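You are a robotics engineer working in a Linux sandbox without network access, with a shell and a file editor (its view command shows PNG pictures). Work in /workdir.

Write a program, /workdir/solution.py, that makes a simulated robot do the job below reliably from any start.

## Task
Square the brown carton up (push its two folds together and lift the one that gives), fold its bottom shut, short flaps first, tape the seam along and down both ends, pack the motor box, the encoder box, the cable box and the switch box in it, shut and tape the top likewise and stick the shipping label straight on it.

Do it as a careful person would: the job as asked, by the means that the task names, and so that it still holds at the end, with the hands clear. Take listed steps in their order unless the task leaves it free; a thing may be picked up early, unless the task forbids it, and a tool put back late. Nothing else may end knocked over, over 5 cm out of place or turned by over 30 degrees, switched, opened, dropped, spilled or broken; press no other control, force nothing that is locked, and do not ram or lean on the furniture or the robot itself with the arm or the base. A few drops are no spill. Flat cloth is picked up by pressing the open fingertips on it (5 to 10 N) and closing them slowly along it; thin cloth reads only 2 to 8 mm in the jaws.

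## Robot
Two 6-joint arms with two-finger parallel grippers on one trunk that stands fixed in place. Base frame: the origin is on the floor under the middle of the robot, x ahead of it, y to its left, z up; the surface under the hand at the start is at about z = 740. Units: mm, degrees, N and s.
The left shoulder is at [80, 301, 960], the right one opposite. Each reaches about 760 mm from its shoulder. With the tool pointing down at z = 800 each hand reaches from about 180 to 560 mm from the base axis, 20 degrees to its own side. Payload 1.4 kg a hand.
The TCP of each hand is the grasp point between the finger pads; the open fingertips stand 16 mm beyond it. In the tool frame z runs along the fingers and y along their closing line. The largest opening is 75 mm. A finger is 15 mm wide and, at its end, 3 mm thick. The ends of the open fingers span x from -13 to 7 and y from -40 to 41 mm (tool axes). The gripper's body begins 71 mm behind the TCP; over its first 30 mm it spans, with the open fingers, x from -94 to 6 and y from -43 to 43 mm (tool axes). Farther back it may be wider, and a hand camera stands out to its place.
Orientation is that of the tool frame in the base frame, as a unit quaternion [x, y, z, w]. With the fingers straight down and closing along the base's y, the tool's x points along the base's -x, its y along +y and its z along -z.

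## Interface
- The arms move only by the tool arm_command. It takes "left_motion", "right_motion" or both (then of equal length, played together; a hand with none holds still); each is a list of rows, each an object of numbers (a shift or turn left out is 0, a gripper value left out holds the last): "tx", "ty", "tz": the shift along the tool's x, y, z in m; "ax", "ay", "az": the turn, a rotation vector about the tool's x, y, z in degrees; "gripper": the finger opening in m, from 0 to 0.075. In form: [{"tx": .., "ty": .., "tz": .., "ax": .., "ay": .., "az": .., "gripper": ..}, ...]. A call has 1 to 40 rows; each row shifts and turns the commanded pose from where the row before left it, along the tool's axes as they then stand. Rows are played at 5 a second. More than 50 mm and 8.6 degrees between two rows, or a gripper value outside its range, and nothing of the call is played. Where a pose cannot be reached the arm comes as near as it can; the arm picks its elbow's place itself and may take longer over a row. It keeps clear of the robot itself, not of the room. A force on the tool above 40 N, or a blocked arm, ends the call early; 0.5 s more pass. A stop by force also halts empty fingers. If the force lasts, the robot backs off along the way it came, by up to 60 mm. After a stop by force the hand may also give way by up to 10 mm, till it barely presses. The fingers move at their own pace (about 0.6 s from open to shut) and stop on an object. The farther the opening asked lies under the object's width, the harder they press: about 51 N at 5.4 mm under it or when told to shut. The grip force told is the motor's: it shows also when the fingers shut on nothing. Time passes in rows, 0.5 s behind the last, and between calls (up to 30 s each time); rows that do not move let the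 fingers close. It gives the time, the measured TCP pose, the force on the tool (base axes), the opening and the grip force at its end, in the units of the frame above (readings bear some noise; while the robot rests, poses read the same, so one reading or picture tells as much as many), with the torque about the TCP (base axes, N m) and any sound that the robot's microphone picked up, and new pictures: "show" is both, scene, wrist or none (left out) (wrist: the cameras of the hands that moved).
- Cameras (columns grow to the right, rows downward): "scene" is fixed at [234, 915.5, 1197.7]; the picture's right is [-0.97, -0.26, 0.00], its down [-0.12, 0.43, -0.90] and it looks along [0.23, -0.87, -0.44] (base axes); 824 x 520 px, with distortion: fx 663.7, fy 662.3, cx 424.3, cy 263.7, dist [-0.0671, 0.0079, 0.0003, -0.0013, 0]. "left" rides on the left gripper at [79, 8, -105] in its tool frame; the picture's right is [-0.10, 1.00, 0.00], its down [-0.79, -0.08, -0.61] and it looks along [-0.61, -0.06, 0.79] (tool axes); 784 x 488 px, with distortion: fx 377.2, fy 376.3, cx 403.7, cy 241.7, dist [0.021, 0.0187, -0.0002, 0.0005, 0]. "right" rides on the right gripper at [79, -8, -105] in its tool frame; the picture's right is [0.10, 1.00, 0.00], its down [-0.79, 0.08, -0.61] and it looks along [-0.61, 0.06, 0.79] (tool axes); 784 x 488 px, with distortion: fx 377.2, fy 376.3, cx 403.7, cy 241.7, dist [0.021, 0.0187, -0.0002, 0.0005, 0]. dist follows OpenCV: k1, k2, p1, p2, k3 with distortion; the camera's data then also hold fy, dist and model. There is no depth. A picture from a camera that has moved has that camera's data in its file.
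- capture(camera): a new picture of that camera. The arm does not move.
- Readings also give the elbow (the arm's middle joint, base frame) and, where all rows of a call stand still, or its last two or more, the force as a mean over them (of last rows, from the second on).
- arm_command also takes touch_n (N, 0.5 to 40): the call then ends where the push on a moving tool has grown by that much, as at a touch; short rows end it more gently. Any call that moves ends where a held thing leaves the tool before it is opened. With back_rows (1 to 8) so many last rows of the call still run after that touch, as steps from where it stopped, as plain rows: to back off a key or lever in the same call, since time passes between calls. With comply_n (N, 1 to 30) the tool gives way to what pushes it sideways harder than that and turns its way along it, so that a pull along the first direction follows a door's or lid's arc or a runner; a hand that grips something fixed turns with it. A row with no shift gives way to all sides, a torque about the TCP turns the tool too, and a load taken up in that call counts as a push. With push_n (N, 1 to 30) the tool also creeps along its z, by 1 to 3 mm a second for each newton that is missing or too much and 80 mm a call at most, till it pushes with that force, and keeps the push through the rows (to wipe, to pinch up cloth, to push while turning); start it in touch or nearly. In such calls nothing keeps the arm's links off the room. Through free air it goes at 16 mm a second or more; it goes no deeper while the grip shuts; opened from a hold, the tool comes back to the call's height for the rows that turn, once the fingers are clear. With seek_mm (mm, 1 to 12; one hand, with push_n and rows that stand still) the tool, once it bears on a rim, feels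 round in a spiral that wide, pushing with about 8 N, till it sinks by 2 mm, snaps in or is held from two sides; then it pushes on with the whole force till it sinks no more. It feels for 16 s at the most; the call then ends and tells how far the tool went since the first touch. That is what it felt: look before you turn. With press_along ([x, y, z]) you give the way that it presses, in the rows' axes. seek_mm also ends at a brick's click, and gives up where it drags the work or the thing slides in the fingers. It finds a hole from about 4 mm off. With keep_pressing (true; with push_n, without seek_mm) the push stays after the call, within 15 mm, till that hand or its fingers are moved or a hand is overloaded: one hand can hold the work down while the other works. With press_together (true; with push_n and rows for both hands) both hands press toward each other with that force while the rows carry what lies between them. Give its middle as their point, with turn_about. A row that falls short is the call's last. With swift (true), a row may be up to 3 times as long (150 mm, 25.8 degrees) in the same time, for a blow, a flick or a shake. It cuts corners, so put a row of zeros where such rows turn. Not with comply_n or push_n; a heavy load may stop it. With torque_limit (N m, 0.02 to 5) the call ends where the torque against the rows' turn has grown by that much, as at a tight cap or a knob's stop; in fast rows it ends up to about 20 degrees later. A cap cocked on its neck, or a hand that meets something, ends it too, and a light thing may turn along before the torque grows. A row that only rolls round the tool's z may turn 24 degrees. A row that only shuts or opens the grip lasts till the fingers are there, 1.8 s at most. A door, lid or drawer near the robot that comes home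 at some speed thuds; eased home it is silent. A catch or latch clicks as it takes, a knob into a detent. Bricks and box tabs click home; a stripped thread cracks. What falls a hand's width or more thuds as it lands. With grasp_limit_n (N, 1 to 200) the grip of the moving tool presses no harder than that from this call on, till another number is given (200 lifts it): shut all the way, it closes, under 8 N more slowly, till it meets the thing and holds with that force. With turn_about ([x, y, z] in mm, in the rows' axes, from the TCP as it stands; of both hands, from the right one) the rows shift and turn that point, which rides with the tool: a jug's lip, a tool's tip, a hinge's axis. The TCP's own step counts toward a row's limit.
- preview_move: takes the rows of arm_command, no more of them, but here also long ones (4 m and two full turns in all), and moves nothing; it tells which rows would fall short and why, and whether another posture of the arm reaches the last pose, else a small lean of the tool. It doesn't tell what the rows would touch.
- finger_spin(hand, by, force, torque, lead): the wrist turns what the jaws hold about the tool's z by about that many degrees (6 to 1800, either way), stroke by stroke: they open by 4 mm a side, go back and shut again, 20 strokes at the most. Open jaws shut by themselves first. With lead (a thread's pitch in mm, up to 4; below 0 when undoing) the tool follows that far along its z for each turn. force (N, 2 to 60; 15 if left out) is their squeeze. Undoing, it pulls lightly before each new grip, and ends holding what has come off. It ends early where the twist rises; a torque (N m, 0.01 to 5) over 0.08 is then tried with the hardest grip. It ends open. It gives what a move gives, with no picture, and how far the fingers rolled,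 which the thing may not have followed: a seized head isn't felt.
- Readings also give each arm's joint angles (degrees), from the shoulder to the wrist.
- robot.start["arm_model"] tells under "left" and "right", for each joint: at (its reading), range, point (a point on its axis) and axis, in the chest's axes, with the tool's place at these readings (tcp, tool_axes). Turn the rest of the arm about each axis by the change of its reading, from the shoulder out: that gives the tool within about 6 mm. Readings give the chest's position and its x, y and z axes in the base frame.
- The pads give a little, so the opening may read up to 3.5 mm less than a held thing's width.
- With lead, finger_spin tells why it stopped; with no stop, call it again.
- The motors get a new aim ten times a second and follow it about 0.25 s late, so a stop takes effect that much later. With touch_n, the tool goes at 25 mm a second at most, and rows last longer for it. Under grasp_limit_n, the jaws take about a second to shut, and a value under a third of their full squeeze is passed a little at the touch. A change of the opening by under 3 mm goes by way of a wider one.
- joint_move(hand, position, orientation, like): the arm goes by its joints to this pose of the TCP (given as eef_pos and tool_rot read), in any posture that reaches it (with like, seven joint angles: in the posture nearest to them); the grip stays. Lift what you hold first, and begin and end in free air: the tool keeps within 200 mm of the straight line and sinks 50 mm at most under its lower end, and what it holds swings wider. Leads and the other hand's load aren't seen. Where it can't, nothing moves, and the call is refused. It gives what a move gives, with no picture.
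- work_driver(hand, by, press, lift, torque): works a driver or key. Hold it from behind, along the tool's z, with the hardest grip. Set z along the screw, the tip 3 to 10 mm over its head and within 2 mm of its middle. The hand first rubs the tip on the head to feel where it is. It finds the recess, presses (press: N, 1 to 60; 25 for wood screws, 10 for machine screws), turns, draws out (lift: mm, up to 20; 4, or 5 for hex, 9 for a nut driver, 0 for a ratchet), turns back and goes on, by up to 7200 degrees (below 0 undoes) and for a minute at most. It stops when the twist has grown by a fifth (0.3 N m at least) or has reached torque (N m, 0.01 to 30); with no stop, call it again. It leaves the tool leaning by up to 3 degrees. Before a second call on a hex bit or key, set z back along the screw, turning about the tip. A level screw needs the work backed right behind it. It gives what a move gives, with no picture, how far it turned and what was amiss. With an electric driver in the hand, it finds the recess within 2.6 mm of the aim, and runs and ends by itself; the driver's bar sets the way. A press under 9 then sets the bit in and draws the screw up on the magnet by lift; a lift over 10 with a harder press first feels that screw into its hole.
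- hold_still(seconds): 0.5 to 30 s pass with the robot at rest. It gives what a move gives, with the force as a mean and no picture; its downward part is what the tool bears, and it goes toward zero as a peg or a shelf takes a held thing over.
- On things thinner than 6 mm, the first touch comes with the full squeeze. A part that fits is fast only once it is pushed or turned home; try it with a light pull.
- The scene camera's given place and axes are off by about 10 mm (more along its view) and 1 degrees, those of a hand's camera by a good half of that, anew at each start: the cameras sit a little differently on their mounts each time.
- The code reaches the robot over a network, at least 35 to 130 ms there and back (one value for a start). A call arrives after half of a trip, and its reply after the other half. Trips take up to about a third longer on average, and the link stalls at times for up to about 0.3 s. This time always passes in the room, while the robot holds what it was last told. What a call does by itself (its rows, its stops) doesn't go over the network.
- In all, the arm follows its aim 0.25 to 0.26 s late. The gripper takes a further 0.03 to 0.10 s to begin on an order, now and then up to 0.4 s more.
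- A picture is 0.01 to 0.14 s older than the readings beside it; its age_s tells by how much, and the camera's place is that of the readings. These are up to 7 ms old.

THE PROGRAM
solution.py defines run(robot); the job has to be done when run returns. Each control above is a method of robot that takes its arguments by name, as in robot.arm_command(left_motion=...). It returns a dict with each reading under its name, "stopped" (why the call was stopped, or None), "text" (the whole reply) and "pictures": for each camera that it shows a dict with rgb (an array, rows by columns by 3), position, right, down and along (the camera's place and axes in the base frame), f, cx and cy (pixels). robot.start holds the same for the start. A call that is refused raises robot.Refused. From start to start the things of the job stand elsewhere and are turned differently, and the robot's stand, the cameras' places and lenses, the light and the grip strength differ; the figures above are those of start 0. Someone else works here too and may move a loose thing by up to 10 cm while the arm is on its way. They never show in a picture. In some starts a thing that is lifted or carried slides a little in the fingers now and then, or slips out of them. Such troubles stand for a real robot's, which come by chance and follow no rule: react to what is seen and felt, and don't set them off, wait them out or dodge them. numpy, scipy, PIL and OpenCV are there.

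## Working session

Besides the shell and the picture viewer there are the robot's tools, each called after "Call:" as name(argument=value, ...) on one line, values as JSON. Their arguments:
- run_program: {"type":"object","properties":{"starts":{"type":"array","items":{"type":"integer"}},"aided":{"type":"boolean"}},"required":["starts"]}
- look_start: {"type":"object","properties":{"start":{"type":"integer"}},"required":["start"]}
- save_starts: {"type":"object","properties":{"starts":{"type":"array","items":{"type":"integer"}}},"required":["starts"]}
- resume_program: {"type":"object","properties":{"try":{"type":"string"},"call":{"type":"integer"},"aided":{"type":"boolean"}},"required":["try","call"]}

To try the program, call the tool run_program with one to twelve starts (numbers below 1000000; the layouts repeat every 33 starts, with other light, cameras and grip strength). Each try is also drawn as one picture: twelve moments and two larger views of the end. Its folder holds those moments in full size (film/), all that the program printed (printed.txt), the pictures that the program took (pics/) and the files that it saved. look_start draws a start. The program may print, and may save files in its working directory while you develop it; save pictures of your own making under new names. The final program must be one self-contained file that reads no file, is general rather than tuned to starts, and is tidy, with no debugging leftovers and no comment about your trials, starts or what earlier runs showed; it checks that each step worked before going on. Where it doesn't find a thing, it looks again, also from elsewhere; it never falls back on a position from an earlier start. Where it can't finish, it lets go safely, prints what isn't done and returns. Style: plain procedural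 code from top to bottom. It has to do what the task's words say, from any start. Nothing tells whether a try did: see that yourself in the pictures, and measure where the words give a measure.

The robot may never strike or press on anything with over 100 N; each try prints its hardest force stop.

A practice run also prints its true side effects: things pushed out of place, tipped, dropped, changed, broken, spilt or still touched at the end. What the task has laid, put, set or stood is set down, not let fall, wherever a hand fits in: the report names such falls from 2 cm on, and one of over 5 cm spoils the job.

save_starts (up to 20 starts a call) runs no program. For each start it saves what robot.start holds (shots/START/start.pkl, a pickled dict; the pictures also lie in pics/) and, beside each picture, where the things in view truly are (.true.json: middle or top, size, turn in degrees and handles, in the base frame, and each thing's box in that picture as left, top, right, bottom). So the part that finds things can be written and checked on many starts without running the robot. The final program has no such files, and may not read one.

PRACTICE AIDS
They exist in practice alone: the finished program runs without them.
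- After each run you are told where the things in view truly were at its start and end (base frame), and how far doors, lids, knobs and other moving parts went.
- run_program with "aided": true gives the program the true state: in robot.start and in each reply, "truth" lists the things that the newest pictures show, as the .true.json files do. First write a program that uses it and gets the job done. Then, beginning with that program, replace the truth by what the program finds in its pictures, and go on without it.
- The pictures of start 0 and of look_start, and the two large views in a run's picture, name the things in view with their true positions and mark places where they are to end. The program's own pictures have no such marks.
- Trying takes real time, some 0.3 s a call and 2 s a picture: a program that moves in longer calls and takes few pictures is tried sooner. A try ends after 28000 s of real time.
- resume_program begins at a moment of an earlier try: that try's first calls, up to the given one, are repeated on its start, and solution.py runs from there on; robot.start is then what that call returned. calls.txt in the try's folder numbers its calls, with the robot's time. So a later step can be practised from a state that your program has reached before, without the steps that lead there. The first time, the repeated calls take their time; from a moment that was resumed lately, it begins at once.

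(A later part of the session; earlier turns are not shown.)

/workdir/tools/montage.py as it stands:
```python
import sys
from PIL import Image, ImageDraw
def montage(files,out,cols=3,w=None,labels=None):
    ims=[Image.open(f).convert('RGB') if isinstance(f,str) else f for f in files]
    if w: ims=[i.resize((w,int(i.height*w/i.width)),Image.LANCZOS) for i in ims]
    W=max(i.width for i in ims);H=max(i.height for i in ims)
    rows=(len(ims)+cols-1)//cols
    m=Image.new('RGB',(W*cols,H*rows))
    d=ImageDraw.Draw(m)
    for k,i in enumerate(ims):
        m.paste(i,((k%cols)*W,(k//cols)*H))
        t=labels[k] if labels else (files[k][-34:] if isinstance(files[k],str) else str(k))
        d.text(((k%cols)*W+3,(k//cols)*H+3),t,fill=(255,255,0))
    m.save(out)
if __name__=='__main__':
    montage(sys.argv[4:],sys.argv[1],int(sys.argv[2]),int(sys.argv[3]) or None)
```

```bash
cd /workdir; cat src/dev.py; cat tools/build.sh tools/last.sh; ls exp tools runs
```

```text
# ---------------------------------------------------------------- DEV ONLY
import json, pickle, time
np.set_printoptions(precision=1, suppress=True, linewidth=200)
_log = open('log.txt', 'a', buffering=1)
_n = [0]
def log(*a):
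    print(*a, file=_log)
class Spy:
    def __init__(s, r):
        s.r = r; s.start = r.start; s.Refused = r.Refused; s.n = 0; s.truth = r.start.get('truth'); s.t0=time.time(); s.quiet=False
    def __getattr__(s, name):
        def f(**k):
            r = getattr(s.r, name)(**k); s.n += 1
            if 'truth' in r: s.truth = r['truth']
            if 'time' in r:
                keep = {a: b for a, b in state.items() if a not in ('robot', 'reading')}
                why = r.get('stopped') or 'out of reach' in r['text']
                with open('states.pkl', 'ab') as fh:
                    pickle.dump((s.n, r['time'], r['left_eef_pos'], r['right_eef_pos'], keep, [x for x in SIDES if why and x + '_motion' in k]), fh)
                o = {a: b for a, b in k.items() if 'motion' not in a}
                t = f"#{s.n} t={r['time']} rt={time.time()-s.t0:.0f} {o if o else ''}"
                for side in SIDES:
                    if side + '_motion' in k or name != 'arm_command':
                        state['reading'] = r; p = measured(side)[0]; e = p - state['aim'][side][0]
                        t += f" {side[0].upper()}{p} e{e} F{np.array(r[side+'_wrist_force'])} w{r[side+'_gripper_width']}"
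                extra = [l for l in r['text'].split('\n') if not l.startswith(('left_', 'right_', 'time', 'chest', 'left joints', 'right joints'))]
                if not s.quiet or why: log(t, ' ; '.join(extra).replace('the force on the tool changed by as much as was asked; the commanded pose now lies on the row\'s line, as far along as the tool got','touch'))
            return r
        return f
def snap(*cams, tag=''):
    out = []
    for c in cams:
        pic = picture(c); _n[0] += 1
        name = f's{_n[0]:02d}_{tag}_{c}'
        cv2.imwrite(name + '.png', pic['rgb'][..., ::-1])
        d = {k: v for k, v in pic.items() if k != 'rgb'}
        pickle.dump({'cam': d, 'truth': state['robot'].truth, 'reading': {k: v for k, v in state['reading'].items() if k not in ('pictures', 'text', 'truth')}}, open(name + '.pkl', 'wb'))
        log('snap', name, 'call', state['robot'].n); out.append(pic)
    return out
def truth(name=None):
    T = {t['name']: t for t in state['robot'].truth}
    return T if name is None else T.get(name)
def logtruth(key='carton'):
    o = []
    for n, t in sorted(truth().items()):
        if key in n and 'inside' not in n:
            n = n.replace('brown carton ', '')
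            o.append(f"{''.join(w[:2] for w in n.split() if w != 'flap')}={t['now']:.1f}" if 'now' in t else f"{n}@{t.get('centre', t.get('top'))} yaw{t['yaw']} tilt{t.get('tilt')}")
    log('   TRUE', ' '.join(o))
def side_tilt(deg): return turn(X, deg) @ DOWN
def tip(p, R): return (np.asarray(p,float) - 16*R[:,2], R)

OFF = {4: {'left': vec(0.2,0.1,0.3,-1.2,-0.6,2.5), 'right': vec(-1.0,0.6,0.2,-2.2,2.9,-2.1)}, 8: {'left': vec(0.9,-0.5,0.9,0.6,0.2,-0.2), 'right': vec(-0.5,-1.4,1.5,0.2,-0.6,-2.2)}}
def dev_begin(robot, start=4):
    begin(Spy(robot))
    for side in SIDES:
        state['offset'][side] = OFF[start][side]; resync(side)
def dev_resume(robot):
    """restore the state of the try that is being resumed"""
    import glob
    begin(Spy(robot)); r = robot.start
    for f in sorted(glob.glob('/workdir/runs/*/states.pkl'), reverse=True):
        with open(f, 'rb') as fh:
            while True:
                try: n, t, lp, rp, keep, lost = pickle.load(fh)
                except EOFError: break
                if abs(t - r['time']) < 0.25 and np.abs(np.r_[lp, rp] - np.r_[r['left_eef_pos'], r['right_eef_pos']]).max() < 1.0:
                    state.update(keep)
                    calls = [l.split() for l in open(f.replace('states.pkl', 'calls.txt'))]
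                    state['robot'].n = n = min((abs(float(c[1]) - t), int(c[0])) for c in calls if c[3] != 'capture')[1]
                    for side in lost: resync(side)
                    log('resumed', f, n); return True
    log('NO STATE FOUND', r['time'], r['left_eef_pos'], r['right_eef_pos'])
    for side in SIDES:
        state['offset'][side] = OFF[4][side]; resync(side)
def look_pose(side, target, dist, az, el, roll=0):
    d = np.cos(np.radians(el))*heading(az) - np.sin(np.radians(el))*Z
    R = tool(d, -Z*np.cos(np.radians(el)) - heading(az)*np.sin(np.radians(el)))
    R = turn(d, roll) @ R @ turn(Y, 22)
    cam = target - dist*d
    return cam - R @ vec(79, 8*SIGN[side], -105), R
def tilted(az, tilt, roll=0):
    """tool leaning from straight down toward azimuth az"""
    return turn(Z, az) @ turn(Y, -tilt) @ DOWN @ turn(Z, roll)

_play = play
def play(paths, grips=None, **options):
    for side, path in paths.items():
        m = [margin(side, *pose) for pose in path]
        if min(m) < 3:
            k = int(np.argmin(m)); log('   LOW MARGIN', side, round(min(m), 1), path[k][0], joints_for(side, *path[k]))
    return _play(paths, grips, **options)
def carton_log(keys=('wall',)):
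    o = []
    for n, t in sorted(truth().items()):
        if n == 'brown carton': o.append(f"c{t.get('centre')} yaw{t['yaw']} tilt{t.get('tilt')}")
        elif 'now' in t and any(k in n for k in keys) and 'back wall' not in n: o.append(f"{''.join(w[:2] for w in n.split()[2:] if w != 'flap')}={t['now']:.1f}")
    log('   TRUE', ' '.join(o))

def gun_log():
    for n,t in truth().items():
        if 'tape' in n: log('   TRUE',{k:v for k,v in t.items() if k not in('box','size')})
#!/bin/bash
# usage: build.sh exp.py  -> solution.py = motion + dev + exp
cd /workdir; cat src/motion.py src/dev.py "$@" > solution.py; python3 -m py_compile solution.py
#!/bin/bash
# show log of last run and montage of its snaps: last.sh cols width [glob]
cd /workdir; R=${RUN:-$(ls -d runs/* | tail -1)}; echo $R; cut -c1-${CUT:-260} $R/log.txt | grep -v '^snap' | tail -${TAIL:-60}; cat $R/printed.txt | tail -8; python3 tools/montage.py /tmp/a.png ${1:-3} ${2:-600} $R/${3:-s*}.png
exp:
cut.py
e1.py
e10.py
e11.py
e12.py
e13.py
e14.py
e15.py
e16.py
e17.py
e18.py
e19.py
e2.py
e20.py
e21.py
e22.py
e23.py
e24.py
e25.py
e26.py
e27.py
e28.py
e29.py
e3.py
e30.py
e31.py
e32.py
e4.py
e5.py
e6.py
e7.py
e8.py
e9.py
gun.py

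runs:
003_start0
004_start0
005_start4
005_start8
006_start4
007_start4
008_start4
009_start4
010_start4
011_start4
012_start4
013_start4
014_start4
015_start4
016_start4
017_start4
018_start4
019_start4
020_start4
021_start4
022_start4
023_start4
024_start4
025_start4
026_start4
027_start4
028_start4
029_start4
030_start4
031_start4
032_start4
033_start4
034_start4
035_start4
036_start4
037_start4
038_start4
039_start4
040_start4
041_start4
042_start4
043_start4
044_start4
045_start4
046_start4

tools:
body.py
build.sh
calib.py
calib2.py
camfit.py
crop.py
iks2.py
iksearch.py
kin.py
last.sh
montage.py
ortho.py
stiff.py
tapesearch.py
tapesearch2.py
tops.py
turnsearch.py
```

```bash
cd /workdir; for e in e7 e8 e10 e15 e18 e20; do echo "#### $e"; cat exp/$e.py; done
```

```text
#### e7
def run(robot):
    dev_begin(robot)
    RL, RR = side_tilt(-28), side_tilt(5)
    x = 420; T=(0,0,13)
    swing(left=at((x,236,830),RL,T), right=at((x,-200,830),RR,T), grips={'left':0,'right':0})
    move(left=at((x,236,750),RL,T), right=at((x,-200,750),RR,T))
    move(left=at((x,236,736),RL,T), right=at((x,-200,736),RR,T), speed=30)
    for f,z in ((3,738),(6,738),(6,756),(9,756),(12,756),(15,756),(18,756),(21,756),(24,756),(27,756),(30,756)):
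        move(left=pressing('left',at((x,228,739),RL,T),vec(0,-f,-1)), right=pressing('right',at((x,-191,z),RR,T),vec(0,f,0.5)), speed=40)
        log(f, [rotvec(measured(s)[1]@DOWN.T) for s in SIDES])
        if f>6:
            snap('scene',tag=f's{f}'); carton_log()
            if (truth('brown carton left wall') or truth('brown carton right wall') or {'now':2})['now']>10: break
    snap('left','right')
#### e8
def run(robot):
    dev_resume(robot)
    RL, RR = side_tilt(-28), side_tilt(5)
    x = 420; T=(0,0,13)
    def both(th):
        t=np.radians(th); yc=104-100*np.clip((th-25)/65,0,1)
        f=max(2.5,min(18,18*(8/th)**1.3))
        fold=vec(x,yc-120-170*np.cos(t),744+170*np.sin(t)); left=vec(x,yc+120,744)
        d=unit(left-fold)
        k=np.clip((th-20)/40,0,1)
        return (pressing('left',at(left+vec(0,3+2*k,-5+7*k),side_tilt(-28),T),-f*d), pressing('right',at(fold+vec(0,-6,-9-6*k),side_tilt(5+10*k),T),f*d))
    last=7
    for ths in ((9,11,13,16,20,25),range(30,61,5),range(65,96,5)):
        w=[both(a) for a in ths]
        move(left=[a for a,b in w],right=[b for a,b in w],speed=80)
        snap('scene',tag=f'a{ths[-1]}'); carton_log()
    p,R=aim('left')
    move(left=[(p+vec(0,25,10),R),(p+vec(0,45,210),R),at((x,4-120+80,945),R,T)],speed=150)
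    snap('scene',tag='top'); carton_log()
#### e10
def hold(side,c,u,al,be,gap=0,N=0):
    n=u*SIGN[side]; fwd=np.cross(Z,u)
    z=n*np.cos(np.radians(al))+np.sin(np.radians(al))*(np.cos(np.radians(be))*fwd-np.sin(np.radians(be))*Z)
    P=at(c-(124+gap)*n,tool(z,n),(7,0,14))
    return pressing(side,P,N*n+vec(0,0,0.5*(N>0)),(7,0,14))
def run(robot):
    dev_resume(robot)
    c=vec(423,47,829); u=heading(-88); al=28; b0=28
    def H(c,u,be,gap=0,N=0): return {s:hold(s,c,u,al,be,gap,N) for s in SIDES}
    def seq(L): return {s:[h[s] for h in L] for s in SIDES}
    p,R=aim('left'); move(left=(p+vec(0,0,60),R))
    swing(**H(c+vec(0,0,70),u,b0,45),grips={'left':75,'right':75})
    move(**H(c,u,b0,30))
    move(**H(c,u,b0,0,6),speed=50)
    snap('scene','left','right',tag='hold'); carton_log()
    c1=vec(410,0,876); u1=heading(-90)
    def way(t):
        a=np.radians(90*t); z=740+89*np.cos(a)+136*np.sin(a)+12*np.sin(np.pi*t)**.5
        p=c+(c1-c)*t; p[2]=z
        return H(p,unit(u+(u1-u)*t),b0+90*t,0,6)
    move(**seq([way(t) for t in np.linspace(0,.5,7)[1:]]),spin=30)
    snap('scene',tag='mid'); carton_log()
    move(**seq([way(t) for t in np.linspace(.5,0.999,7)[1:]]),spin=30)
    snap('scene',tag='end'); carton_log()
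    move(**H(c1,u1,b0+90,30),speed=50)
    snap('scene','left','right',tag='rel'); logtruth()
#### e15
def short():
    rb=state['robot']
    c=vec(394,1,923.5); u=heading(-92); T=(-3,0,13)
    def P(side,a,r=58,gap=8,tau=30,f=0):
        n=u*SIGN[side]; t=np.radians(a); k=np.radians(tau)
        R=tool(n*np.sin(k)-Z*np.cos(k),-n); out=(-np.cos(t)*n+np.sin(t)*Z)
        return pressing(side,at(c-120*n+r*(np.sin(t)*n+np.cos(t)*Z)+gap*out,R,T),-f*out)
    def H(*a,**k): return {s:P(s,*a,**k) for s in SIDES}
    def seq(L): return {s:[h[s] for h in L] for s in SIDES}
    move(**H(151,tau=16,f=4.3),speed=100)
    rb.hold_still(seconds=5)
    snap('scene',tag=f'a'); carton_log(('bottom flap',))
    move(**seq([H(b,tau=25) for b in range(130,69,-20)]+[H(50,r=70,gap=30)]),speed=120)
def run(robot):
    dev_resume(robot); short()
    c=vec(395.5,0,927.5); u=heading(-92); fwd=np.cross(Z,u)
    def RL(k=25): k=np.radians(k); return tool(u*np.sin(k)-Z*np.cos(k),-u)
    def RR(): return tilted(40,35,30)
    def P(side,a,r=65,gap=6,f=0,w=0):
        n=fwd*SIGN[side]; t=np.radians(a); out=(-np.cos(t)*n+np.sin(t)*Z)
        R,T,y=(RL(),(0,0,13),-20-0.3*a) if side=='left' else (RR(),(3,0,13),10+0.25*a)
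        if side=='right': gap+=2+max(0,20*np.tan(np.radians(30-a)))
        p=c+y*u-86.5*n+r*(np.sin(t)*n+np.cos(t)*Z)+gap*out+n*w/2
        return pressing(side,at(p,R,T),-f*out)
    def H(*a,**k): return {s:P(s,*a,**k) for s in SIDES}
    def seq(L): return {s:[h[s] for h in L] for s in SIDES}
    p,R=aim('left');p2,R2=aim('right')
    move(left=(p+vec(0,30,45),turn(X,-10)@R),right=(p2+vec(0,-30,45),turn(X,10)@R2))
    swing(**H(0,r=105,gap=8))
    move(**H(0,gap=12))
    snap('scene',tag='pre'); carton_log(('wall','bottom flap'))
    F=lambda a: 4.5*min(1,a/60)
    move(**seq([H(a,f=F(a)) for a in (0,10,20,30,40)]),speed=60)
    snap('scene',tag='a40'); carton_log(('wall','bottom flap'))
    move(**seq([H(a,f=F(a)) for a in (50,60,70)]),speed=60)
    snap('scene',tag='a70'); carton_log(('wall','bottom flap'))
    move(right=[P('right',80,f=6,gap=3),P('right',90,f=8,gap=2)],speed=60)
    move(left=P('left',70,f=4,w=44),grips={'left':44},speed=50)
    snap('scene',tag='open'); carton_log(('wall','bottom flap'))
    move(left=[P('left',80,f=6,w=44,gap=4),P('left',90,f=15,w=44,gap=3)],speed=50)
    snap('scene',tag='shut'); carton_log(('wall','bottom flap'))
    p,R=aim('right'); move(right=[(p+vec(0,-10,50),R),(p+vec(-20,-200,80),R)])
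    snap('scene','left',tag='held'); carton_log(('wall','bottom flap'))
#### e18
def run(robot):
    dev_resume(robot); rb=state['robot']
    c=vec(395.5,0,927.5); u=heading(-92); fwd=np.cross(Z,u)
    def P(s,a,R,du,r=60,gap=5,f=0,w=0,extra=0):
        side='left' if s>0 else 'right'
        n=fwd*s; t=np.radians(a); out=(-np.cos(t)*n+np.sin(t)*Z)
        p=c+du*u-86.5*n+r*(np.sin(t)*n+np.cos(t)*Z)+gap*out+n*w/2
        return pressing(side,at(p,R,(0,0,13)),-f*out+extra)
    A,B=(vec(0,0,0),tilted(45,38,-35)),(vec(0,0,0),tilted(90,35,15))
    F=lambda a: 7.5*min(1,(a+2)/17)
    def far(a,gap=5,**k): return P(-1,a,between(A,B,np.clip(a/70,0,1))[1],20,gap=gap+max(0,22*np.tan(np.radians(24-a))),**k)
    brace=lambda f,**k: P(1,0,tilted(-50,50,0),20,f=f,**{'r':30,'gap':7,**k})
    p,R=aim('left');p2,R2=aim('right')
    move(left=(p+vec(0,30,45),turn(X,-10)@R),right=(p2+vec(0,-30,45),turn(X,10)@R2))
    swing(left=brace(0,r=110,gap=25),right=far(0,r=105,gap=8))
    move(left=brace(0,gap=20),right=far(0,gap=14))
    S=(0,8,16,24,32,40,50)
    move(left=[brace(0.8*F(a)*np.cos(np.radians(a+15))) for a in S],right=[far(a,f=F(a)*(0.8+0.2*min(1,a/30))) for a in S],speed=60)
    snap('scene',tag='a50'); carton_log(('wall','bottom flap'))
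    move(left=[brace(0,gap=15),brace(0,gap=50,r=70)],right=[far(60,f=8),far(70,f=8)],speed=80)
    move(right=[far(80,f=9,gap=3),far(90,f=18,gap=2)],speed=60)
    snap('scene',tag='far'); carton_log(('wall','bottom flap'))
    near=lambda a,**k: P(1,a,tilted(-88,42,0),-45,**{'w':44,'gap':3,**k})
    swing(left=near(0,r=115,gap=10),grips={'left':44})
    move(left=near(0,gap=10))
    S=(0,8,16,24,32,40,50,60,70,80)
    move(left=[near(a,f=F(a)*1.1) for a in S],right=[far(90,f=18,gap=2,extra=-fwd*0.6*F(a)*np.cos(np.radians(a))) for a in S],speed=60)
    snap('scene',tag='near'); carton_log(('wall','bottom flap'))
    move(left=near(90,f=20,gap=2),speed=60)
    move(right=[far(90,gap=2),far(90,gap=50)],speed=100)
    p,R=aim('right'); move(right=(p+vec(-40,-250,20),R))
    snap('scene','left',tag='held'); carton_log(('wall','bottom flap'))
#### e20
def run(robot):
    dev_resume(robot); rb=state['robot']
    c=vec(382.5,1,927.5); u=heading(-92); fwd=np.cross(Z,u)
    def P(s,a,R,du,r=60,gap=5,f=0,w=0,extra=0):
        side='left' if s>0 else 'right'
        n=fwd*s; t=np.radians(a); out=(-np.cos(t)*n+np.sin(t)*Z)
        p=c+du*u-86.5*n+r*(np.sin(t)*n+np.cos(t)*Z)+gap*out+n*w/2
        return pressing(side,at(p,R,(0,0,13)),-f*out+extra)
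    F=lambda a: 8*min(1,(a+2)/17)
    far=lambda **k: P(-1,90,tilted(90,35,15),22,r=53,gap=2,**k)
    near=lambda a,**k: P(1,a,tilted(-88,42,0),-45,**{'w':44,'gap':3,'r':66,**k})
    swing(left=near(0,r=115,gap=15),grips={'left':44})
    move(left=near(0,gap=15))
    for a in (0,8,16,26,38,50,65,80):
        move(left=near(a,f=F(a)),right=far(f=18,extra=-fwd*F(a)*np.cos(np.radians(a))),speed=80)
        snap('scene',tag='near'); carton_log(('bottom flap','top flap'))
    move(left=near(90,f=20,gap=2),speed=60)
    move(right=[far(),(far()[0]+50*Z,far()[1])],speed=100)
    p,R=aim('right'); move(right=(p+vec(0,-200,0),R))
    snap('scene','left',tag='held'); carton_log(('wall','bottom flap'))
```

```bash
cd /workdir; for e in gun e21 e22 e23 e32; do echo "#### $e"; cat exp/$e.py; done; cat tools/body.py tools/tapesearch2.py
```

```text
#### gun
A0,DN,TAU=45,-9,-10
def gun_pose(roller,psi,phi,tau=None):
    t=heading(psi); f=np.radians(phi); a=-np.cos(f)*Z-np.sin(f)*t; b=np.sin(f)*Z-np.cos(f)*t
    G=np.column_stack([a,b,np.cross(a,b)])
    return roller+G@vec(A0-235,33.5,DN), G@turn(Y,-(TAU if tau is None else tau))@np.diag([1.,-1,-1])
def gun_local(point):
    """a point of the gun (a,b,n from the handle's middle) in the tool frame"""
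    return (turn(Y,-TAU)@np.diag([1.,-1,-1])).T@(vec(*point)-vec(A0,0,DN))
ROLLER=gun_local((235,-33.5,0))
def roller_now():
    p,R=measured('right'); return p+R@ROLLER
def gun_true(c,t):
    g=truth('red tape gun')
    if not g: return
    h=vec(*g['handles'][0]); d=vec(*g['centre'])-h; f=np.arctan2(-d@t,-d[2])-np.arctan2(18,94)
    a=-np.cos(f)*Z-np.sin(f)*t; b=np.sin(f)*Z-np.cos(f)*t; o=lambda x,y: vec((h+x*a+y*b-c)@t,(h+x*a+y*b-c)[2])
    log(f'   TRUE phi {np.degrees(f):.1f} roller',o(235,-33.5),'blade',o(224,-7),'roll',o(133,25.5),'x',g['centre'][0],h[0])
#### e21
def gun_log():
    for n,t in truth().items():
        if 'tape' in n: log('   TRUE',{k:v for k,v in t.items() if k!='box'})
def run(robot):
    dev_resume(robot); rb=state['robot']
    def G(h,yaw,a0,z,flip):
        a=heading(yaw); return (vec(h[0],h[1],z)+a0*a, tool(-Z,a if flip else -a))
    h0,y0,h1,y1=(305,-389),10,(300,-420),75
    swing(right=G(h0,y0,10,900,0),grips={'right':60})
    snap('right',tag='pre'); gun_log()
    move(right=G(h0,y0,10,766,0),speed=120)
    grip(right=0)
    snap('right',tag='grip'); gun_log()
    move(right=[G(h0,y0,10,772,0),G(h1,y1,10,772,0),G(h1,y1,10,766,0)],speed=100)
    grip(right=60)
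    move(right=G(h1,y1,10,850,0))
    snap('scene','right',tag='turned'); gun_log()
    swing(right=G(h1,y1,45,850,1))
    snap('scene','right',tag='flip'); gun_log()
#### e22
def run(robot):
    dev_resume(robot); rb=state['robot']
    h=vec(310,-418,769); a=heading(74); G=np.column_stack([a,np.cross(Z,a),Z]); R=G@turn(Y,-TAU)@np.diag([1.,-1,-1])
    p=h+G@vec(A0,0,DN)
    move(right=[(p+60*Z,R),(p-2*Z,R)],speed=100)
    grip(right=0)
    snap('right',tag='grip'); gun_log()
    move(right=(p+120*Z,R),speed=100); rb.hold_still(seconds=1); log(state['reading']['text'])
    snap('right','scene',tag='lift'); gun_log()
    c=vec(384,-2,930); t=heading(88)
    move(right=(p+vec(40,0,230),R),speed=100)
    swing(right=gun_pose(c-190*t-40*Z,88,0))
    rb.hold_still(seconds=1); log(state['reading']['text'])
    snap('right','scene','left',tag='pre'); gun_log()
#### e23
def run(robot):
    dev_resume(robot); rb=state['robot']
    state['load']={'left':None,'right':(4.2*Z,gun_local((110,5,-3)))}
    c=vec(385,-2,930); t=heading(88)
    def P(s,z,phi,f=(0,0)): return pressing('right',gun_pose(c+s*t+z*Z,88,phi),f[0]*t+f[1]*Z,ROLLER)
    def go(tag,*w,**k):
        move(right=[P(*x) for x in w],speed=60,**k); log('   roller',roller_now()-c,'F',force('right'))
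        snap('scene',tag=tag); gun_log(); carton_log(('bottom flap',))
    go('pre',(-160,-65,0)); snap('left',tag='pre')
    go('touch',(-136,-65,0,(5,0)))
    go('up1',(-136,-30,0,(5,2)))
    go('up2',(-136,0,3,(5,3)))
    go('edge',(-132.5,8.5,5,(4,-2)),(-124,12,8,(3,-6)),(-100,12,12,(3,-8)))
    go('top',(-30,12,20,(3,-8))); snap('left',tag='top')
#### e32
def run(robot):
    dev_resume(robot); rb=state['robot']
    c=vec(386,-2,930); t=heading(88)
    def P(s,z,phi,f=(0,0)): return pressing('right',gun_pose(c+s*t+z*Z,88,phi),f[0]*t+f[1]*Z,ROLLER)
    def go(tag,*w,cams=('scene',),**k):
        move(right=[P(*x) for x in w],speed=60,**k); log('   roller',roller_now()-c,'F',force('right'))
        snap(*cams,tag=tag); gun_true(c,t); carton_log(('bottom flap',))
    f=(0.3,-0.5)
    go('in',(150,-12,42,f),(128,-12,45,f),cams=('left',))
    go('down',(126,-35,47,f),cams=('left',))
    go('down',(123,-58,49,f),cams=('left',))
    cut_test([(135+10*k,-58,49-3*k) for k in range(3)])
    snap('left',tag='out'); gun_true(c,t)
    cut_test([(135+10*k,-58,49-3*k) for k in range(3,14)])
    snap('left',tag='out'); gun_true(c,t); carton_log()
import numpy as np
exec(open('/workdir/src/motion.py').read())
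from scipy.spatial import cKDTree
np.set_printoptions(precision=1,suppress=True,linewidth=200)
def tilted(az, tilt, roll=0): return turn(Z, az) @ turn(Y, -tilt) @ DOWN @ turn(Z, roll)
def _box(lo,hi,step=10):
    g=[np.linspace(a,b,max(2,int(np.ceil((b-a)/step))+1)) for a,b in zip(lo,hi)]
    return np.stack(np.meshgrid(*g,indexing='ij'),-1).reshape(-1,3)
def hand_pts(side,w=0):
    """points with radii in tool frame"""
    P=[]
    for z in np.arange(13,-72,-6):
        d=13-z; x0=-13-81*d/84; t=3+d*0.25
        for x in np.linspace(x0,7,max(3,int((7-x0)/8))):
            for s in (1,-1):
                P+=[(x,s*w/2,z,0),(x,s*min(w/2+t,max(43,w/2+3)),z,0)]
    P+=[(*p,0) for p in _box((-94,-43,-101),(6,43,-71))]
    P+=[(-44,0,z,31) for z in np.arange(-110,-190,-10)]
    c=vec(84,8*SIGN[side],-112); P+=[(*(c+p),0) for p in _box((-16,-16,-16),(16,16,16),16)]
    P+=[(*(vec(-14,0,-135)+(c-vec(-14,0,-135))*t),7) for t in np.linspace(0,1,10)]
    return np.array(P,float)
_c={}
def arm_pts(side,p,R,w=0,hand_only=False):
    if (side,w) not in _c: _c[side,w]=hand_pts(side,w)
    H=_c[side,w].copy(); H[:,:3]=p+H[:,:3]@R.T
    if hand_only: return H
    q=joints_for(side,p,R)
    link=lambda a: np.sin(np.radians(a))*heading(q[0])+np.cos(np.radians(a))*Z
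    s=SHOULDER[side]+20*heading(q[0]); e=s+264*link(q[1]); k=e+252.2*link(q[1]+q[2]-13.75); wj=k+74*link(q[1]+q[2]+q[3])
    L=[(*(a+(b-a)*t),r) for a,b,r in ((s,e,36),(e,k,34),(k,wj,40)) for t in np.linspace(0,1,12)]
    return np.r_[H,L]
def gap(A,B):
    d=np.linalg.norm(A[:,None,:3]-B[None,:,:3],axis=2)-A[:,None,3]-B[None,:,3]
    return d.min()
def plate_gap(A,o,e1,e2,l1,l2):
    """plate from o, spanning [0,l1] along e1 and [-l2,l2] along e2, 4 thick"""
    d=A[:,:3]-o; a=d@e1; b=d@e2; n=d@np.cross(e1,e2)
    return (np.sqrt(np.maximum(0,np.maximum(-a,a-l1))**2+np.maximum(0,abs(b)-l2)**2+n**2)-2-A[:,3])
__name__='x'
exec(open('/workdir/tools/tapesearch.py').read())
def path(c,psi,f0=0):
    t=heading(psi)
    return [(c+s*t+z*Z,f,F) for s,z,f,F in ((-165,-60,f0,(0,0)),(-136,-60,f0,(5,0)),(-136,0,f0,(3,0)),(-110,12,f0+8,(0,-7)),(0,12,20,(0,-7)),(110,12,35,(0,-6)),(155,10,42,(0,0)),(150,-15,48,(0,0)),(136,-15,50,(-4,0)),(136,-58,52,(-4,0)),(215,-10,15,(0,0)))]
def hold_search(c,psi,tau):
    global TAU
    TAU=tau; t=heading(psi); n=np.cross(Z,t)
    W=path(c,psi)[4:]; W=W+[((a[0]+b[0])/2,(a[1]+b[1])/2,0) for a,b in zip(W,W[1:])]
    B=np.concatenate([np.r_[arm_pts('right',*gun_pose(r,psi,f,tau),22)[::3],gun_pts(r,psi,f)] for r,f,F in W])
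    trees=[(cKDTree(B[B[:,3]==r,:3]),r) for r in np.unique(B[:,3])]
    def ev(x):
        s,v,az,tilt,roll=x; P=at(c+s*t-v*n,tilted(az,tilt,roll),FINGERTIP); A=arm_pts('left',*P,0); A=np.r_[A[:-120:4],A[-120:]]
        g=min((T.query(A[:,:3])[0]-A[:,3]-r).min() for T,r in trees)
        q=joints_for('left',*P); q=q+give('left',q,-10*Z,FINGERTIP); m=min((q-JOINT_LOW).min(),(JOINT_HIGH-q).min())
        low=(A[:,2]-A[:,3])[np.linalg.norm(A[:,:3]-P[0],axis=1)>50].min()-c[2]
        return g,m,low
    def cost(x):
        g,m,low=ev(x); return -min(g,2*m,60)+max(0,abs(x[0])-100)*3+max(0,x[1]-68)*5+max(0,10-low)*3+max(0,x[3]-55)*3
    best=min((minimize(cost,vec(s,65,az,tl,ro),method='Nelder-Mead',options={'maxfev':250,'initial_simplex':vec(s,65,az,tl,ro)+np.r_[np.zeros((1,5)),np.diag([40,-5,25,10,40])]}) for s,az,tl,ro in ((60,-70,35,0),(0,-60,40,60),(60,-80,30,-70))),key=lambda r:r.fun)
    return best.x,ev(best.x)
import sys
if sys.argv[1]=='r':
  for psi in (140,150,165,180):
    for tau,f0 in ((10,0),(20,0),(30,0),(20,-20)):
        _p=path; 
        def rm(c):
            global TAU
            TAU=tau; t=heading(psi); m=[]
            for r,f,F in path(c,psi,f0):
                q=joints_for('right',*gun_pose(r,psi,f,tau)); q=q+give('right',q,4.2*Z,gun_local((110,5,-3)))+give('right',q,F[0]*t+F[1]*Z,gun_local((235,-33.5,0)))
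                m.append(min((q-JOINT_LOW).min(),(JOINT_HIGH-q).min()))
            return min(m)
        print(psi,f'{tau:3d} {f0:3d}',' | '.join(' '.join(f'{min(rm(vec(cx,cy,z)) for z in (930,848)):4.0f}' for cy in (-80,-40,0,40)) for cx in (350,400,450)))
else:
  for psi,tau in ((100,0),(120,10),(135,10),(150,15),(170,25)):
    for cx,cy in ((360,-60),(360,20),(450,-60),(450,20)):
        x,e=hold_search(vec(cx,cy,930),psi,tau); print(psi,cx,cy,x,np.array(e),flush=True)
```

View /workdir/start0/pics/000_scene.png

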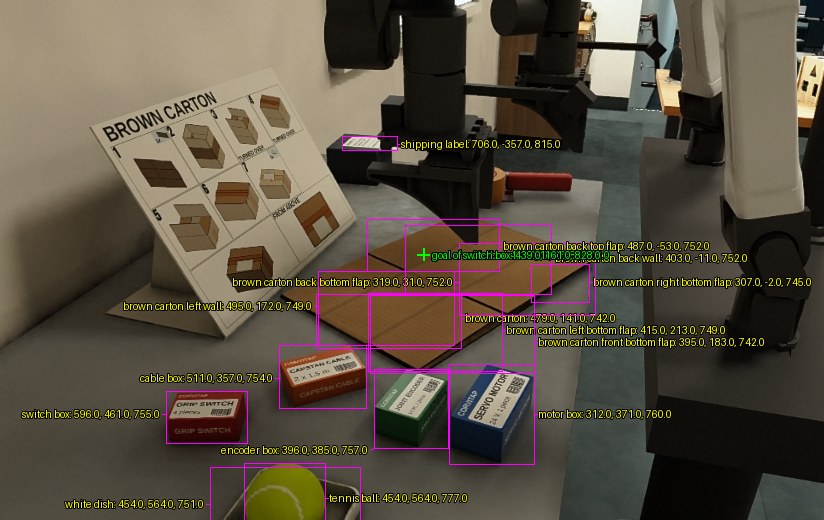

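```bash
cd /workdir; cat exp/e9.py; for r in 013 014 015 016 017; do echo "== $r"; cut -c1-220 runs/${r}_start4/log.txt | grep -v '^snap' | tail -14; done; echo; grep TRUE runs/034_start4/log.txt | tail -3; cat tools/turnsearch.py
```

```text
def run(robot):
    dev_resume(robot)
    p,R=aim('left')
    move(left=[(p+vec(0,120,0),R),(p+vec(0,200,-80),R),(p+vec(0,260,-90),R)],speed=100)
    snap('scene',tag='off'); carton_log()
    p,R=aim('right')
    move(right=[(p+vec(0,-120,0),R)],speed=60)
    snap('scene',tag='off'); carton_log()
    robot.hold_still(seconds=10)
    snap('scene',tag='off'); carton_log()
== 013
#4 t=6.1 rt=7  L[428.6 229.8 756.3] e[-1.4  4.9  1.7] F[-0.2  1.1  0.9] w0.0 R[ 429.7 -186.2  758.2] e[-0.3 -5.3  0.6] F[-2.5 -1.9  0.3] w0.0 
   TRUE c[430.0, 106.0, 742.0] yaw-90.0 tilt0 lewa=2.0 riwa=2.0
#6 t=7.1 rt=11  L[428.1 229.3 756. ] e[-1.9 12.5  1.4] F[-0.3  3.4  2.1] w0.0 R[ 430.2 -185.   757.4] e[  0.2 -16.1  -1.1] F[ 1.8 -3.3  0.1] w0.0 
   TRUE c[430.0, 106.0, 742.0] yaw-90.0 tilt0 lewa=2.0 riwa=2.0
#8 t=8.2 rt=15  L[428.8 228.7 756.7] e[-1.2 19.8  2.2] F[1.5 3.8 1. ] w0.0 R[ 429.5 -183.5  757.4] e[ -0.5 -26.6  -2.2] F[-1.6 -5.8  0.2] w0.0 
   TRUE c[430.0, 106.0, 742.0] yaw-90.0 tilt0 lewa=2.0 riwa=2.0
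#10 t=9.2 rt=18  L[428.6 228.  756. ] e[-1.4 27.1  1.5] F[-1.5  6.8  3.3] w0.0 R[ 429.7 -182.8  757.5] e[ -0.3 -37.9  -3. ] F[ -3.2 -10.    0.2] w0.0 
   TRUE c[430.0, 106.0, 742.0] yaw-90.0 tilt0 lewa=2.0 riwa=2.0
#12 t=10.4 rt=22  L[428.3 227.2 756.1] e[-1.7 34.3  1.5] F[-3.5  9.6  5. ] w0.0 R[ 429.4 -181.1  758.2] e[ -0.6 -48.3  -3.4] F[ 3.5 -9.4  0.7] w0.0 
   TRUE c[430.0, 106.0, 742.0] yaw-90.0 tilt0 lewa=2.0 riwa=2.0
#14 t=11.4 rt=25  L[429.9 227.7 757. ] e[-0.1 42.8  2.5] F[-0.8  9.8  3.8] w0.0 R[ 427.9 -179.3  757.9] e[ -2.1 -58.4  -4.6] F[ -1.8 -13.    2.3] w0.0 
   TRUE c[430.0, 108.0, 742.0] yaw-90.0 tilt0 lewa=2.0 riwa=2.0
#16 t=12.4 rt=29  L[429.9 226.7 756.5] e[-0.1 49.8  2. ] F[-2.3 12.4  3. ] w0.0 R[ 428.  -177.6  758.5] e[ -2.  -68.7  -5. ] F[  4.3 -14.    3.4] w0.0 
   TRUE c[431.0, 108.0, 742.0] yaw-91.0 tilt0 lewa=2.0 riwa=2.0
== 014
#6 t=7.3 rt=15  L[436.2 235.9 757.2] e[ 6.2 10.2 10.3] F[-2.8  4.5  5.8] w0.0 R[ 426.3 -145.7  769.7] e[ -0.7 -10.4  -0.2] F[ 3.8 -1.8  0.3] w75.1 
   TRUE c[430.0, 109.0, 742.0] yaw-90.0 tilt0 lewa=2.0 riwa=2.0
#8 t=8.4 rt=19  L[435.8 224.9 758.3] e[ 5.8  6.2 11.4] F[-0.7  1.7  5. ] w0.0 R[ 425.9 -143.4  768. ] e[ -1.1 -20.1  -3.4] F[-1.5 -3.6  0.1] w75.1 
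   TRUE c[430.0, 111.0, 742.0] yaw-90.0 tilt0 lewa=2.0 riwa=2.0
#10 t=9.4 rt=23  L[435.5 218.  758.3] e[ 5.5  6.3 11.4] F[0.8 3.  4.1] w0.0 R[ 424.8 -139.8  767.4] e[ -2.2 -28.5  -5.5] F[-3.  -6.4  0.1] w75.1 
   TRUE c[430.0, 113.0, 742.0] yaw-90.0 tilt0 lewa=2.0 riwa=2.0
#12 t=10.4 rt=27  L[435.1 211.4 758.5] e[ 5.1  6.7 11.7] F[1.1 4.2 5. ] w0.0 R[ 424.2 -134.1  766.9] e[ -2.8 -34.9  -7.5] F[-2.2 -5.9  0.2] w75.1 
   TRUE c[430.0, 118.0, 742.0] yaw-91.0 tilt0 lewa=2.0 riwa=2.0
#14 t=11.5 rt=31  L[435.2 202.6 759.3] e[ 5.2  4.9 12.4] F[1.7 2.7 4.6] w0.0 R[ 423.1 -124.2  766.9] e[ -3.9 -37.   -9. ] F[-0.2 -5.4 -0.8] w75.1 
   TRUE c[430.0, 127.0, 742.0] yaw-91.0 tilt0 lewa=2.0 riwa=2.0
#16 t=12.5 rt=35  L[435.7 196.9 759.4] e[ 5.7  6.2 12.5] F[-2.3  4.4  4.5] w0.0 R[ 421.5 -118.8  767.1] e[ -5.5 -43.5 -10.2] F[-1.  -7.1 -0.3] w75.1 
   TRUE c[430.0, 132.0, 742.0] yaw-91.0 tilt0 lewa=2.0 riwa=2.0
#18 t=13.5 rt=38  L[436.6 189.7 760.2] e[ 6.6  6.  13.3] F[-2.5  3.4  6.4] w0.0 R[ 420.7 -105.   767.1] e[ -6.3 -41.8 -11.8] F[-2.7 -7.1 -1.5] w75.1 
   TRUE c[431.0, 146.0, 742.0] yaw-92.0 tilt0 lewa=2.0 riwa=2.0
== 015
#5 t=7.8 rt=12  L[421.5 233.7 752.2] e[ 1.5 16.7  4.3] F[-0.1  6.9  5. ] w0.0 R[ 414.9 -146.9  785.8] e[ -2.1 -15.1  -7.1] F[ 0.9 -2.2 -0.1] w75.1 
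   TRUE c[429.0, 107.0, 748.0] yaw-90.0 tilt3 lewa=2.0 riwa=2.0
#7 t=9.1 rt=16  L[421.4 232.4 752.7] e[ 1.4 27.4  4.8] F[-1.3  8.3  7.1] w0.0 R[ 414.9 -144.   786.5] e[ -2.1 -28.8  -6.4] F[-0.5 -6.3 -0.4] w75.1 
   TRUE c[429.0, 107.0, 748.0] yaw-90.0 tilt3 lewa=2.0 riwa=2.0
#9 t=10.1 rt=18  L[421.7 231.3 753.1] e[ 1.7 34.3  5.2] F[ 2.3 11.5  6.3] w0.0 R[ 414.3 -143.   783.2] e[ -2.7 -38.8  -9.6] F[-1.8 -9.8 -0.1] w75.1 
   TRUE c[429.0, 107.0, 748.0] yaw-91.0 tilt3 lewa=2.0 riwa=2.0
#11 t=11.1 rt=21  L[421.3 230.4 752.8] e[ 1.3 41.4  5. ] F[ 0.4 13.9  8.4] w0.0 R[ 413.4 -141.6  781.6] e[ -3.6 -48.3 -11.2] F[ -3.8 -11.1   0. ] w75.1 
   TRUE c[429.0, 107.0, 747.0] yaw-91.0 tilt3 lewa=2.0 riwa=2.0
#13 t=12.2 rt=24  L[421.1 229.7 752.8] e[ 1.1 48.7  4.9] F[ 0.7 14.   9.6] w0.0 R[ 411.2 -140.7  777.6] e[ -5.8 -58.5 -15.3] F[ -3.3 -13.6  -1.5] w75.1 
   TRUE c[428.0, 107.0, 747.0] yaw-91.0 tilt2 lewa=2.0 riwa=2.0
#15 t=13.2 rt=27  L[421.1 228.5 752.7] e[ 1.1 55.5  4.9] F[-1.2 18.  10.7] w0.0 R[ 410.4 -139.8  777. ] e[ -6.6 -68.6 -15.8] F[ -0.6 -14.1   0.1] w75.1 
   TRUE c[428.0, 106.0, 747.0] yaw-91.0 tilt3 lewa=2.0 riwa=2.0
#17 t=14.3 rt=30  L[421.5 227.7 752.8] e[ 1.5 62.7  5. ] F[-2.4 18.4 12.6] w0.0 R[ 409.6 -138.6  778.8] e[ -7.4 -78.3 -14.1] F[ -3.  -18.9   1.7] w75.1 
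   TRUE c[428.0, 106.0, 748.0] yaw-91.0 tilt3 lewa=2.0 riwa=2.0
== 016
#9 t=11.1 rt=21  L[423.2 226.8 752.2] e[3.2 9.8 4.3] F[1.2 3.3 3.1] w0.0 R[ 415.9 -136.3  795.9] e[-1.1 -4.7 -5.2] F[ 2.  -0.1 -1. ] w75.1 
   TRUE c[430.0, 99.0, 742.0] yaw-90.0 tilt0 lewa=2.0 riwa=2.0
#11 t=12.2 rt=25  L[424.4 222.  752.5] e[ 4.4 13.   4.7] F[1.4 3.5 3.5] w0.0 R[ 416.7 -123.6  799.9] e[-0.3 -3.  -3.2] F[-0.7 -0.1 -0.7] w75.1 
   TRUE c[430.0, 95.0, 742.0] yaw-89.0 tilt0 lewa=2.0 riwa=2.0
#13 t=13.2 rt=28  L[424.7 209.1 752.6] e[4.7 8.1 4.8] F[-0.5  0.8  1.7] w0.0 R[ 417.8 -113.4  804.4] e[ 0.8 -3.8 -0.7] F[-1.8  0.  -0.4] w75.1 
   TRUE c[429.0, 80.0, 742.0] yaw-89.0 tilt0 lewa=2.0 riwa=2.0
#15 t=14.3 rt=30  L[425.2 205.  752.6] e[ 5.2 12.   4.8] F[4.3 4.4 2.2] w0.0 R[ 419.2 -101.7  807.5] e[ 2.2 -3.1  0.4] F[-1.7 -0.2  0.3] w75.1 
   TRUE c[429.0, 78.0, 742.0] yaw-89.0 tilt0 lewa=2.0 riwa=2.0
#17 t=15.3 rt=33  L[426.5 196.8 752.6] e[ 6.5 11.8  4.7] F[1.  3.3 4.6] w0.0 R[416.8 -90.4 809.8] e[-0.2 -2.8  0.6] F[-1.4 -0.1 -0.5] w75.1 
   TRUE c[429.0, 70.0, 742.0] yaw-89.0 tilt0 lewa=2.0 riwa=2.0
#19 t=16.4 rt=37  L[426.  183.8 753.2] e[6.  6.8 5.4] F[0.4 1.  0.6] w0.0 R[417.8 -76.7 813.8] e[ 0.8 -0.1  2.7] F[-2.4 -1.3 -0.4] w75.1 
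   TRUE c[429.0, 56.0, 742.0] yaw-88.0 tilt0 lewa=2.0 riwa=2.0
#21 t=17.4 rt=40  L[425.8 178.8 752.5] e[5.8 9.8 4.7] F[3.3 3.7 2.9] w0.0 R[417.2 -64.8 815.8] e[0.2 0.8 2.7] F[ 1.4 -0.1  0.3] w75.1 
   TRUE c[430.0, 52.0, 742.0] yaw-89.0 tilt0 lewa=2.0 riwa=2.0
== 017
#8 t=10.9 rt=3  L[422.4 234.2 752.4] e[ 2.4 21.2  2.6] F[-0.3  7.3  5.2] w0.0 R[ 415.9 -146.6  774.7] e[ -1.1 -20.5  -4.4] F[-4.  -5.1 -0.6] w75.1 
   TRUE c[430.0, 108.0, 742.0] yaw-90.0 tilt0 lewa=2.0 riwa=2.0
#10 t=12.0 rt=7  L[423.8 211.3 752.5] e[3.8 6.3 2.7] F[-0.2  0.6  0.3] w0.0 R[ 414.6 -119.9  782.5] e[-2.4 -4.8 -3.6] F[ 0.5  1.2 -0.7] w75.1 
   TRUE c[431.0, 83.0, 742.0] yaw-90.0 tilt0 lewa=2.0 riwa=2.0
#12 t=13.0 rt=11  L[423.8 211.  752.7] e[3.8 6.  2.8] F[-0.1  0.6  0.9] w0.0 R[ 415.9 -119.   793.6] e[-1.1 -3.9 -4.5] F[-0.4  0.2 -1.2] w75.1 
   TRUE c[430.0, 83.0, 742.0] yaw-90.0 tilt0 lewa=2.0 riwa=2.0
#14 t=14.1 rt=15  L[423.5 208.5 752.3] e[ 3.5 11.5  2.4] F[1.2 2.2 2.3] w0.0 R[ 416.9 -108.3  799.4] e[-0.1 -4.2 -4.7] F[ 0.  -1.  -1.3] w75.1 
   TRUE c[430.0, 81.0, 742.0] yaw-89.0 tilt0 lewa=2.0 riwa=2.0
#16 t=15.1 rt=18  L[423.3 195.2 753. ] e[3.3 6.2 3.1] F[-0.9  1.   0.1] w0.0 R[417.3 -97.5 804.3] e[ 0.3 -4.4 -3.8] F[-1.2 -1.1 -0.9] w75.1 
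   TRUE c[430.0, 68.0, 742.0] yaw-89.0 tilt0 lewa=2.0 riwa=2.0
#18 t=16.1 rt=22  L[424.  188.5 752.7] e[4.  7.5 2.8] F[0.4 2.6 2.6] w0.0 R[417.7 -84.8 810.4] e[ 0.7 -2.7 -1.7] F[ 0.9  0.2 -2. ] w75.1 
   TRUE c[430.0, 61.0, 742.0] yaw-89.0 tilt0 lewa=2.0 riwa=2.0
#20 t=17.2 rt=26  L[423.4 179.2 752.8] e[3.4 6.2 2.9] F[ 0.3  0.9 -0.2] w0.0 R[416.8 -72.4 815.5] e[-0.2 -1.3 -0.6] F[-1.4 -1.1 -0.7] w75.1 
   TRUE c[430.0, 51.0, 742.0] yaw-89.0 tilt0 lewa=2.0 riwa=2.0

   TRUE c[296.0, 4.0, 876.0] yaw-92.0 tilt90 babo=90.3 bato=1.5 frbo=65.1 frto=1.5 lebo=91.5 leto=-0.0 ribo=90.1 rito=-0.0
   TRUE c[296.0, 4.0, 876.0] yaw-92.0 tilt90 babo=90.3 bato=1.6 frbo=84.6 frto=1.5 lebo=91.5 leto=-0.0 ribo=90.1 rito=-0.0
   TRUE c[297.0, 4.0, 876.0] yaw-92.0 tilt90 babo=90.3 frbo=90.3 lebo=91.5 lewa=87.7 ribo=92.4 riwa=87.7
exec(open('src/motion.py').read())
import itertools
np.set_printoptions(precision=0,suppress=True,linewidth=200)
def hold(side,c,u,al,be,cam):
    n=u*SIGN[side]   # inward normal: u points to robot's right
    fwd=np.cross(Z,u)
    z=n*np.cos(np.radians(al))+np.sin(np.radians(al))*(np.cos(np.radians(be))*fwd-np.sin(np.radians(be))*Z)
    R=tool(z,n*cam)
    return at(c-124*n,R,(0,0,13))
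def score(xc,yc,yaw,al,b0,cam,side,zs=(829,915,876),show=False):
    u=heading(yaw); m=[]
    for t in np.linspace(0,1,7):
        z=np.interp(t,(0,.55,1),zs)
        P=hold(side,vec(xc,yc,z),u,al,b0+90*t,cam); m.append(margin(side,*P))
        if show: print(joints_for(side,*P))
    return min(m)
for zs in ((829,915,876),(876,915,829),(829,880,800)):
  print(zs)
  for yaw in (-90,-70,-110):
    for xc in (280,340,400,460,520):
        o=[]
        for yc in (-60,0,60):
            for side in SIDES:
                best=max((score(xc,yc,yaw,al,b0,cam,side,zs),al,b0,cam) for al in (15,25,35,45,55) for b0 in range(-20,71,10) for cam in (1,-1))
                o.append('%s %3d(%d,%d,%d)'%((side[0],)+best))
        print(yaw,xc,' '.join(o))
```

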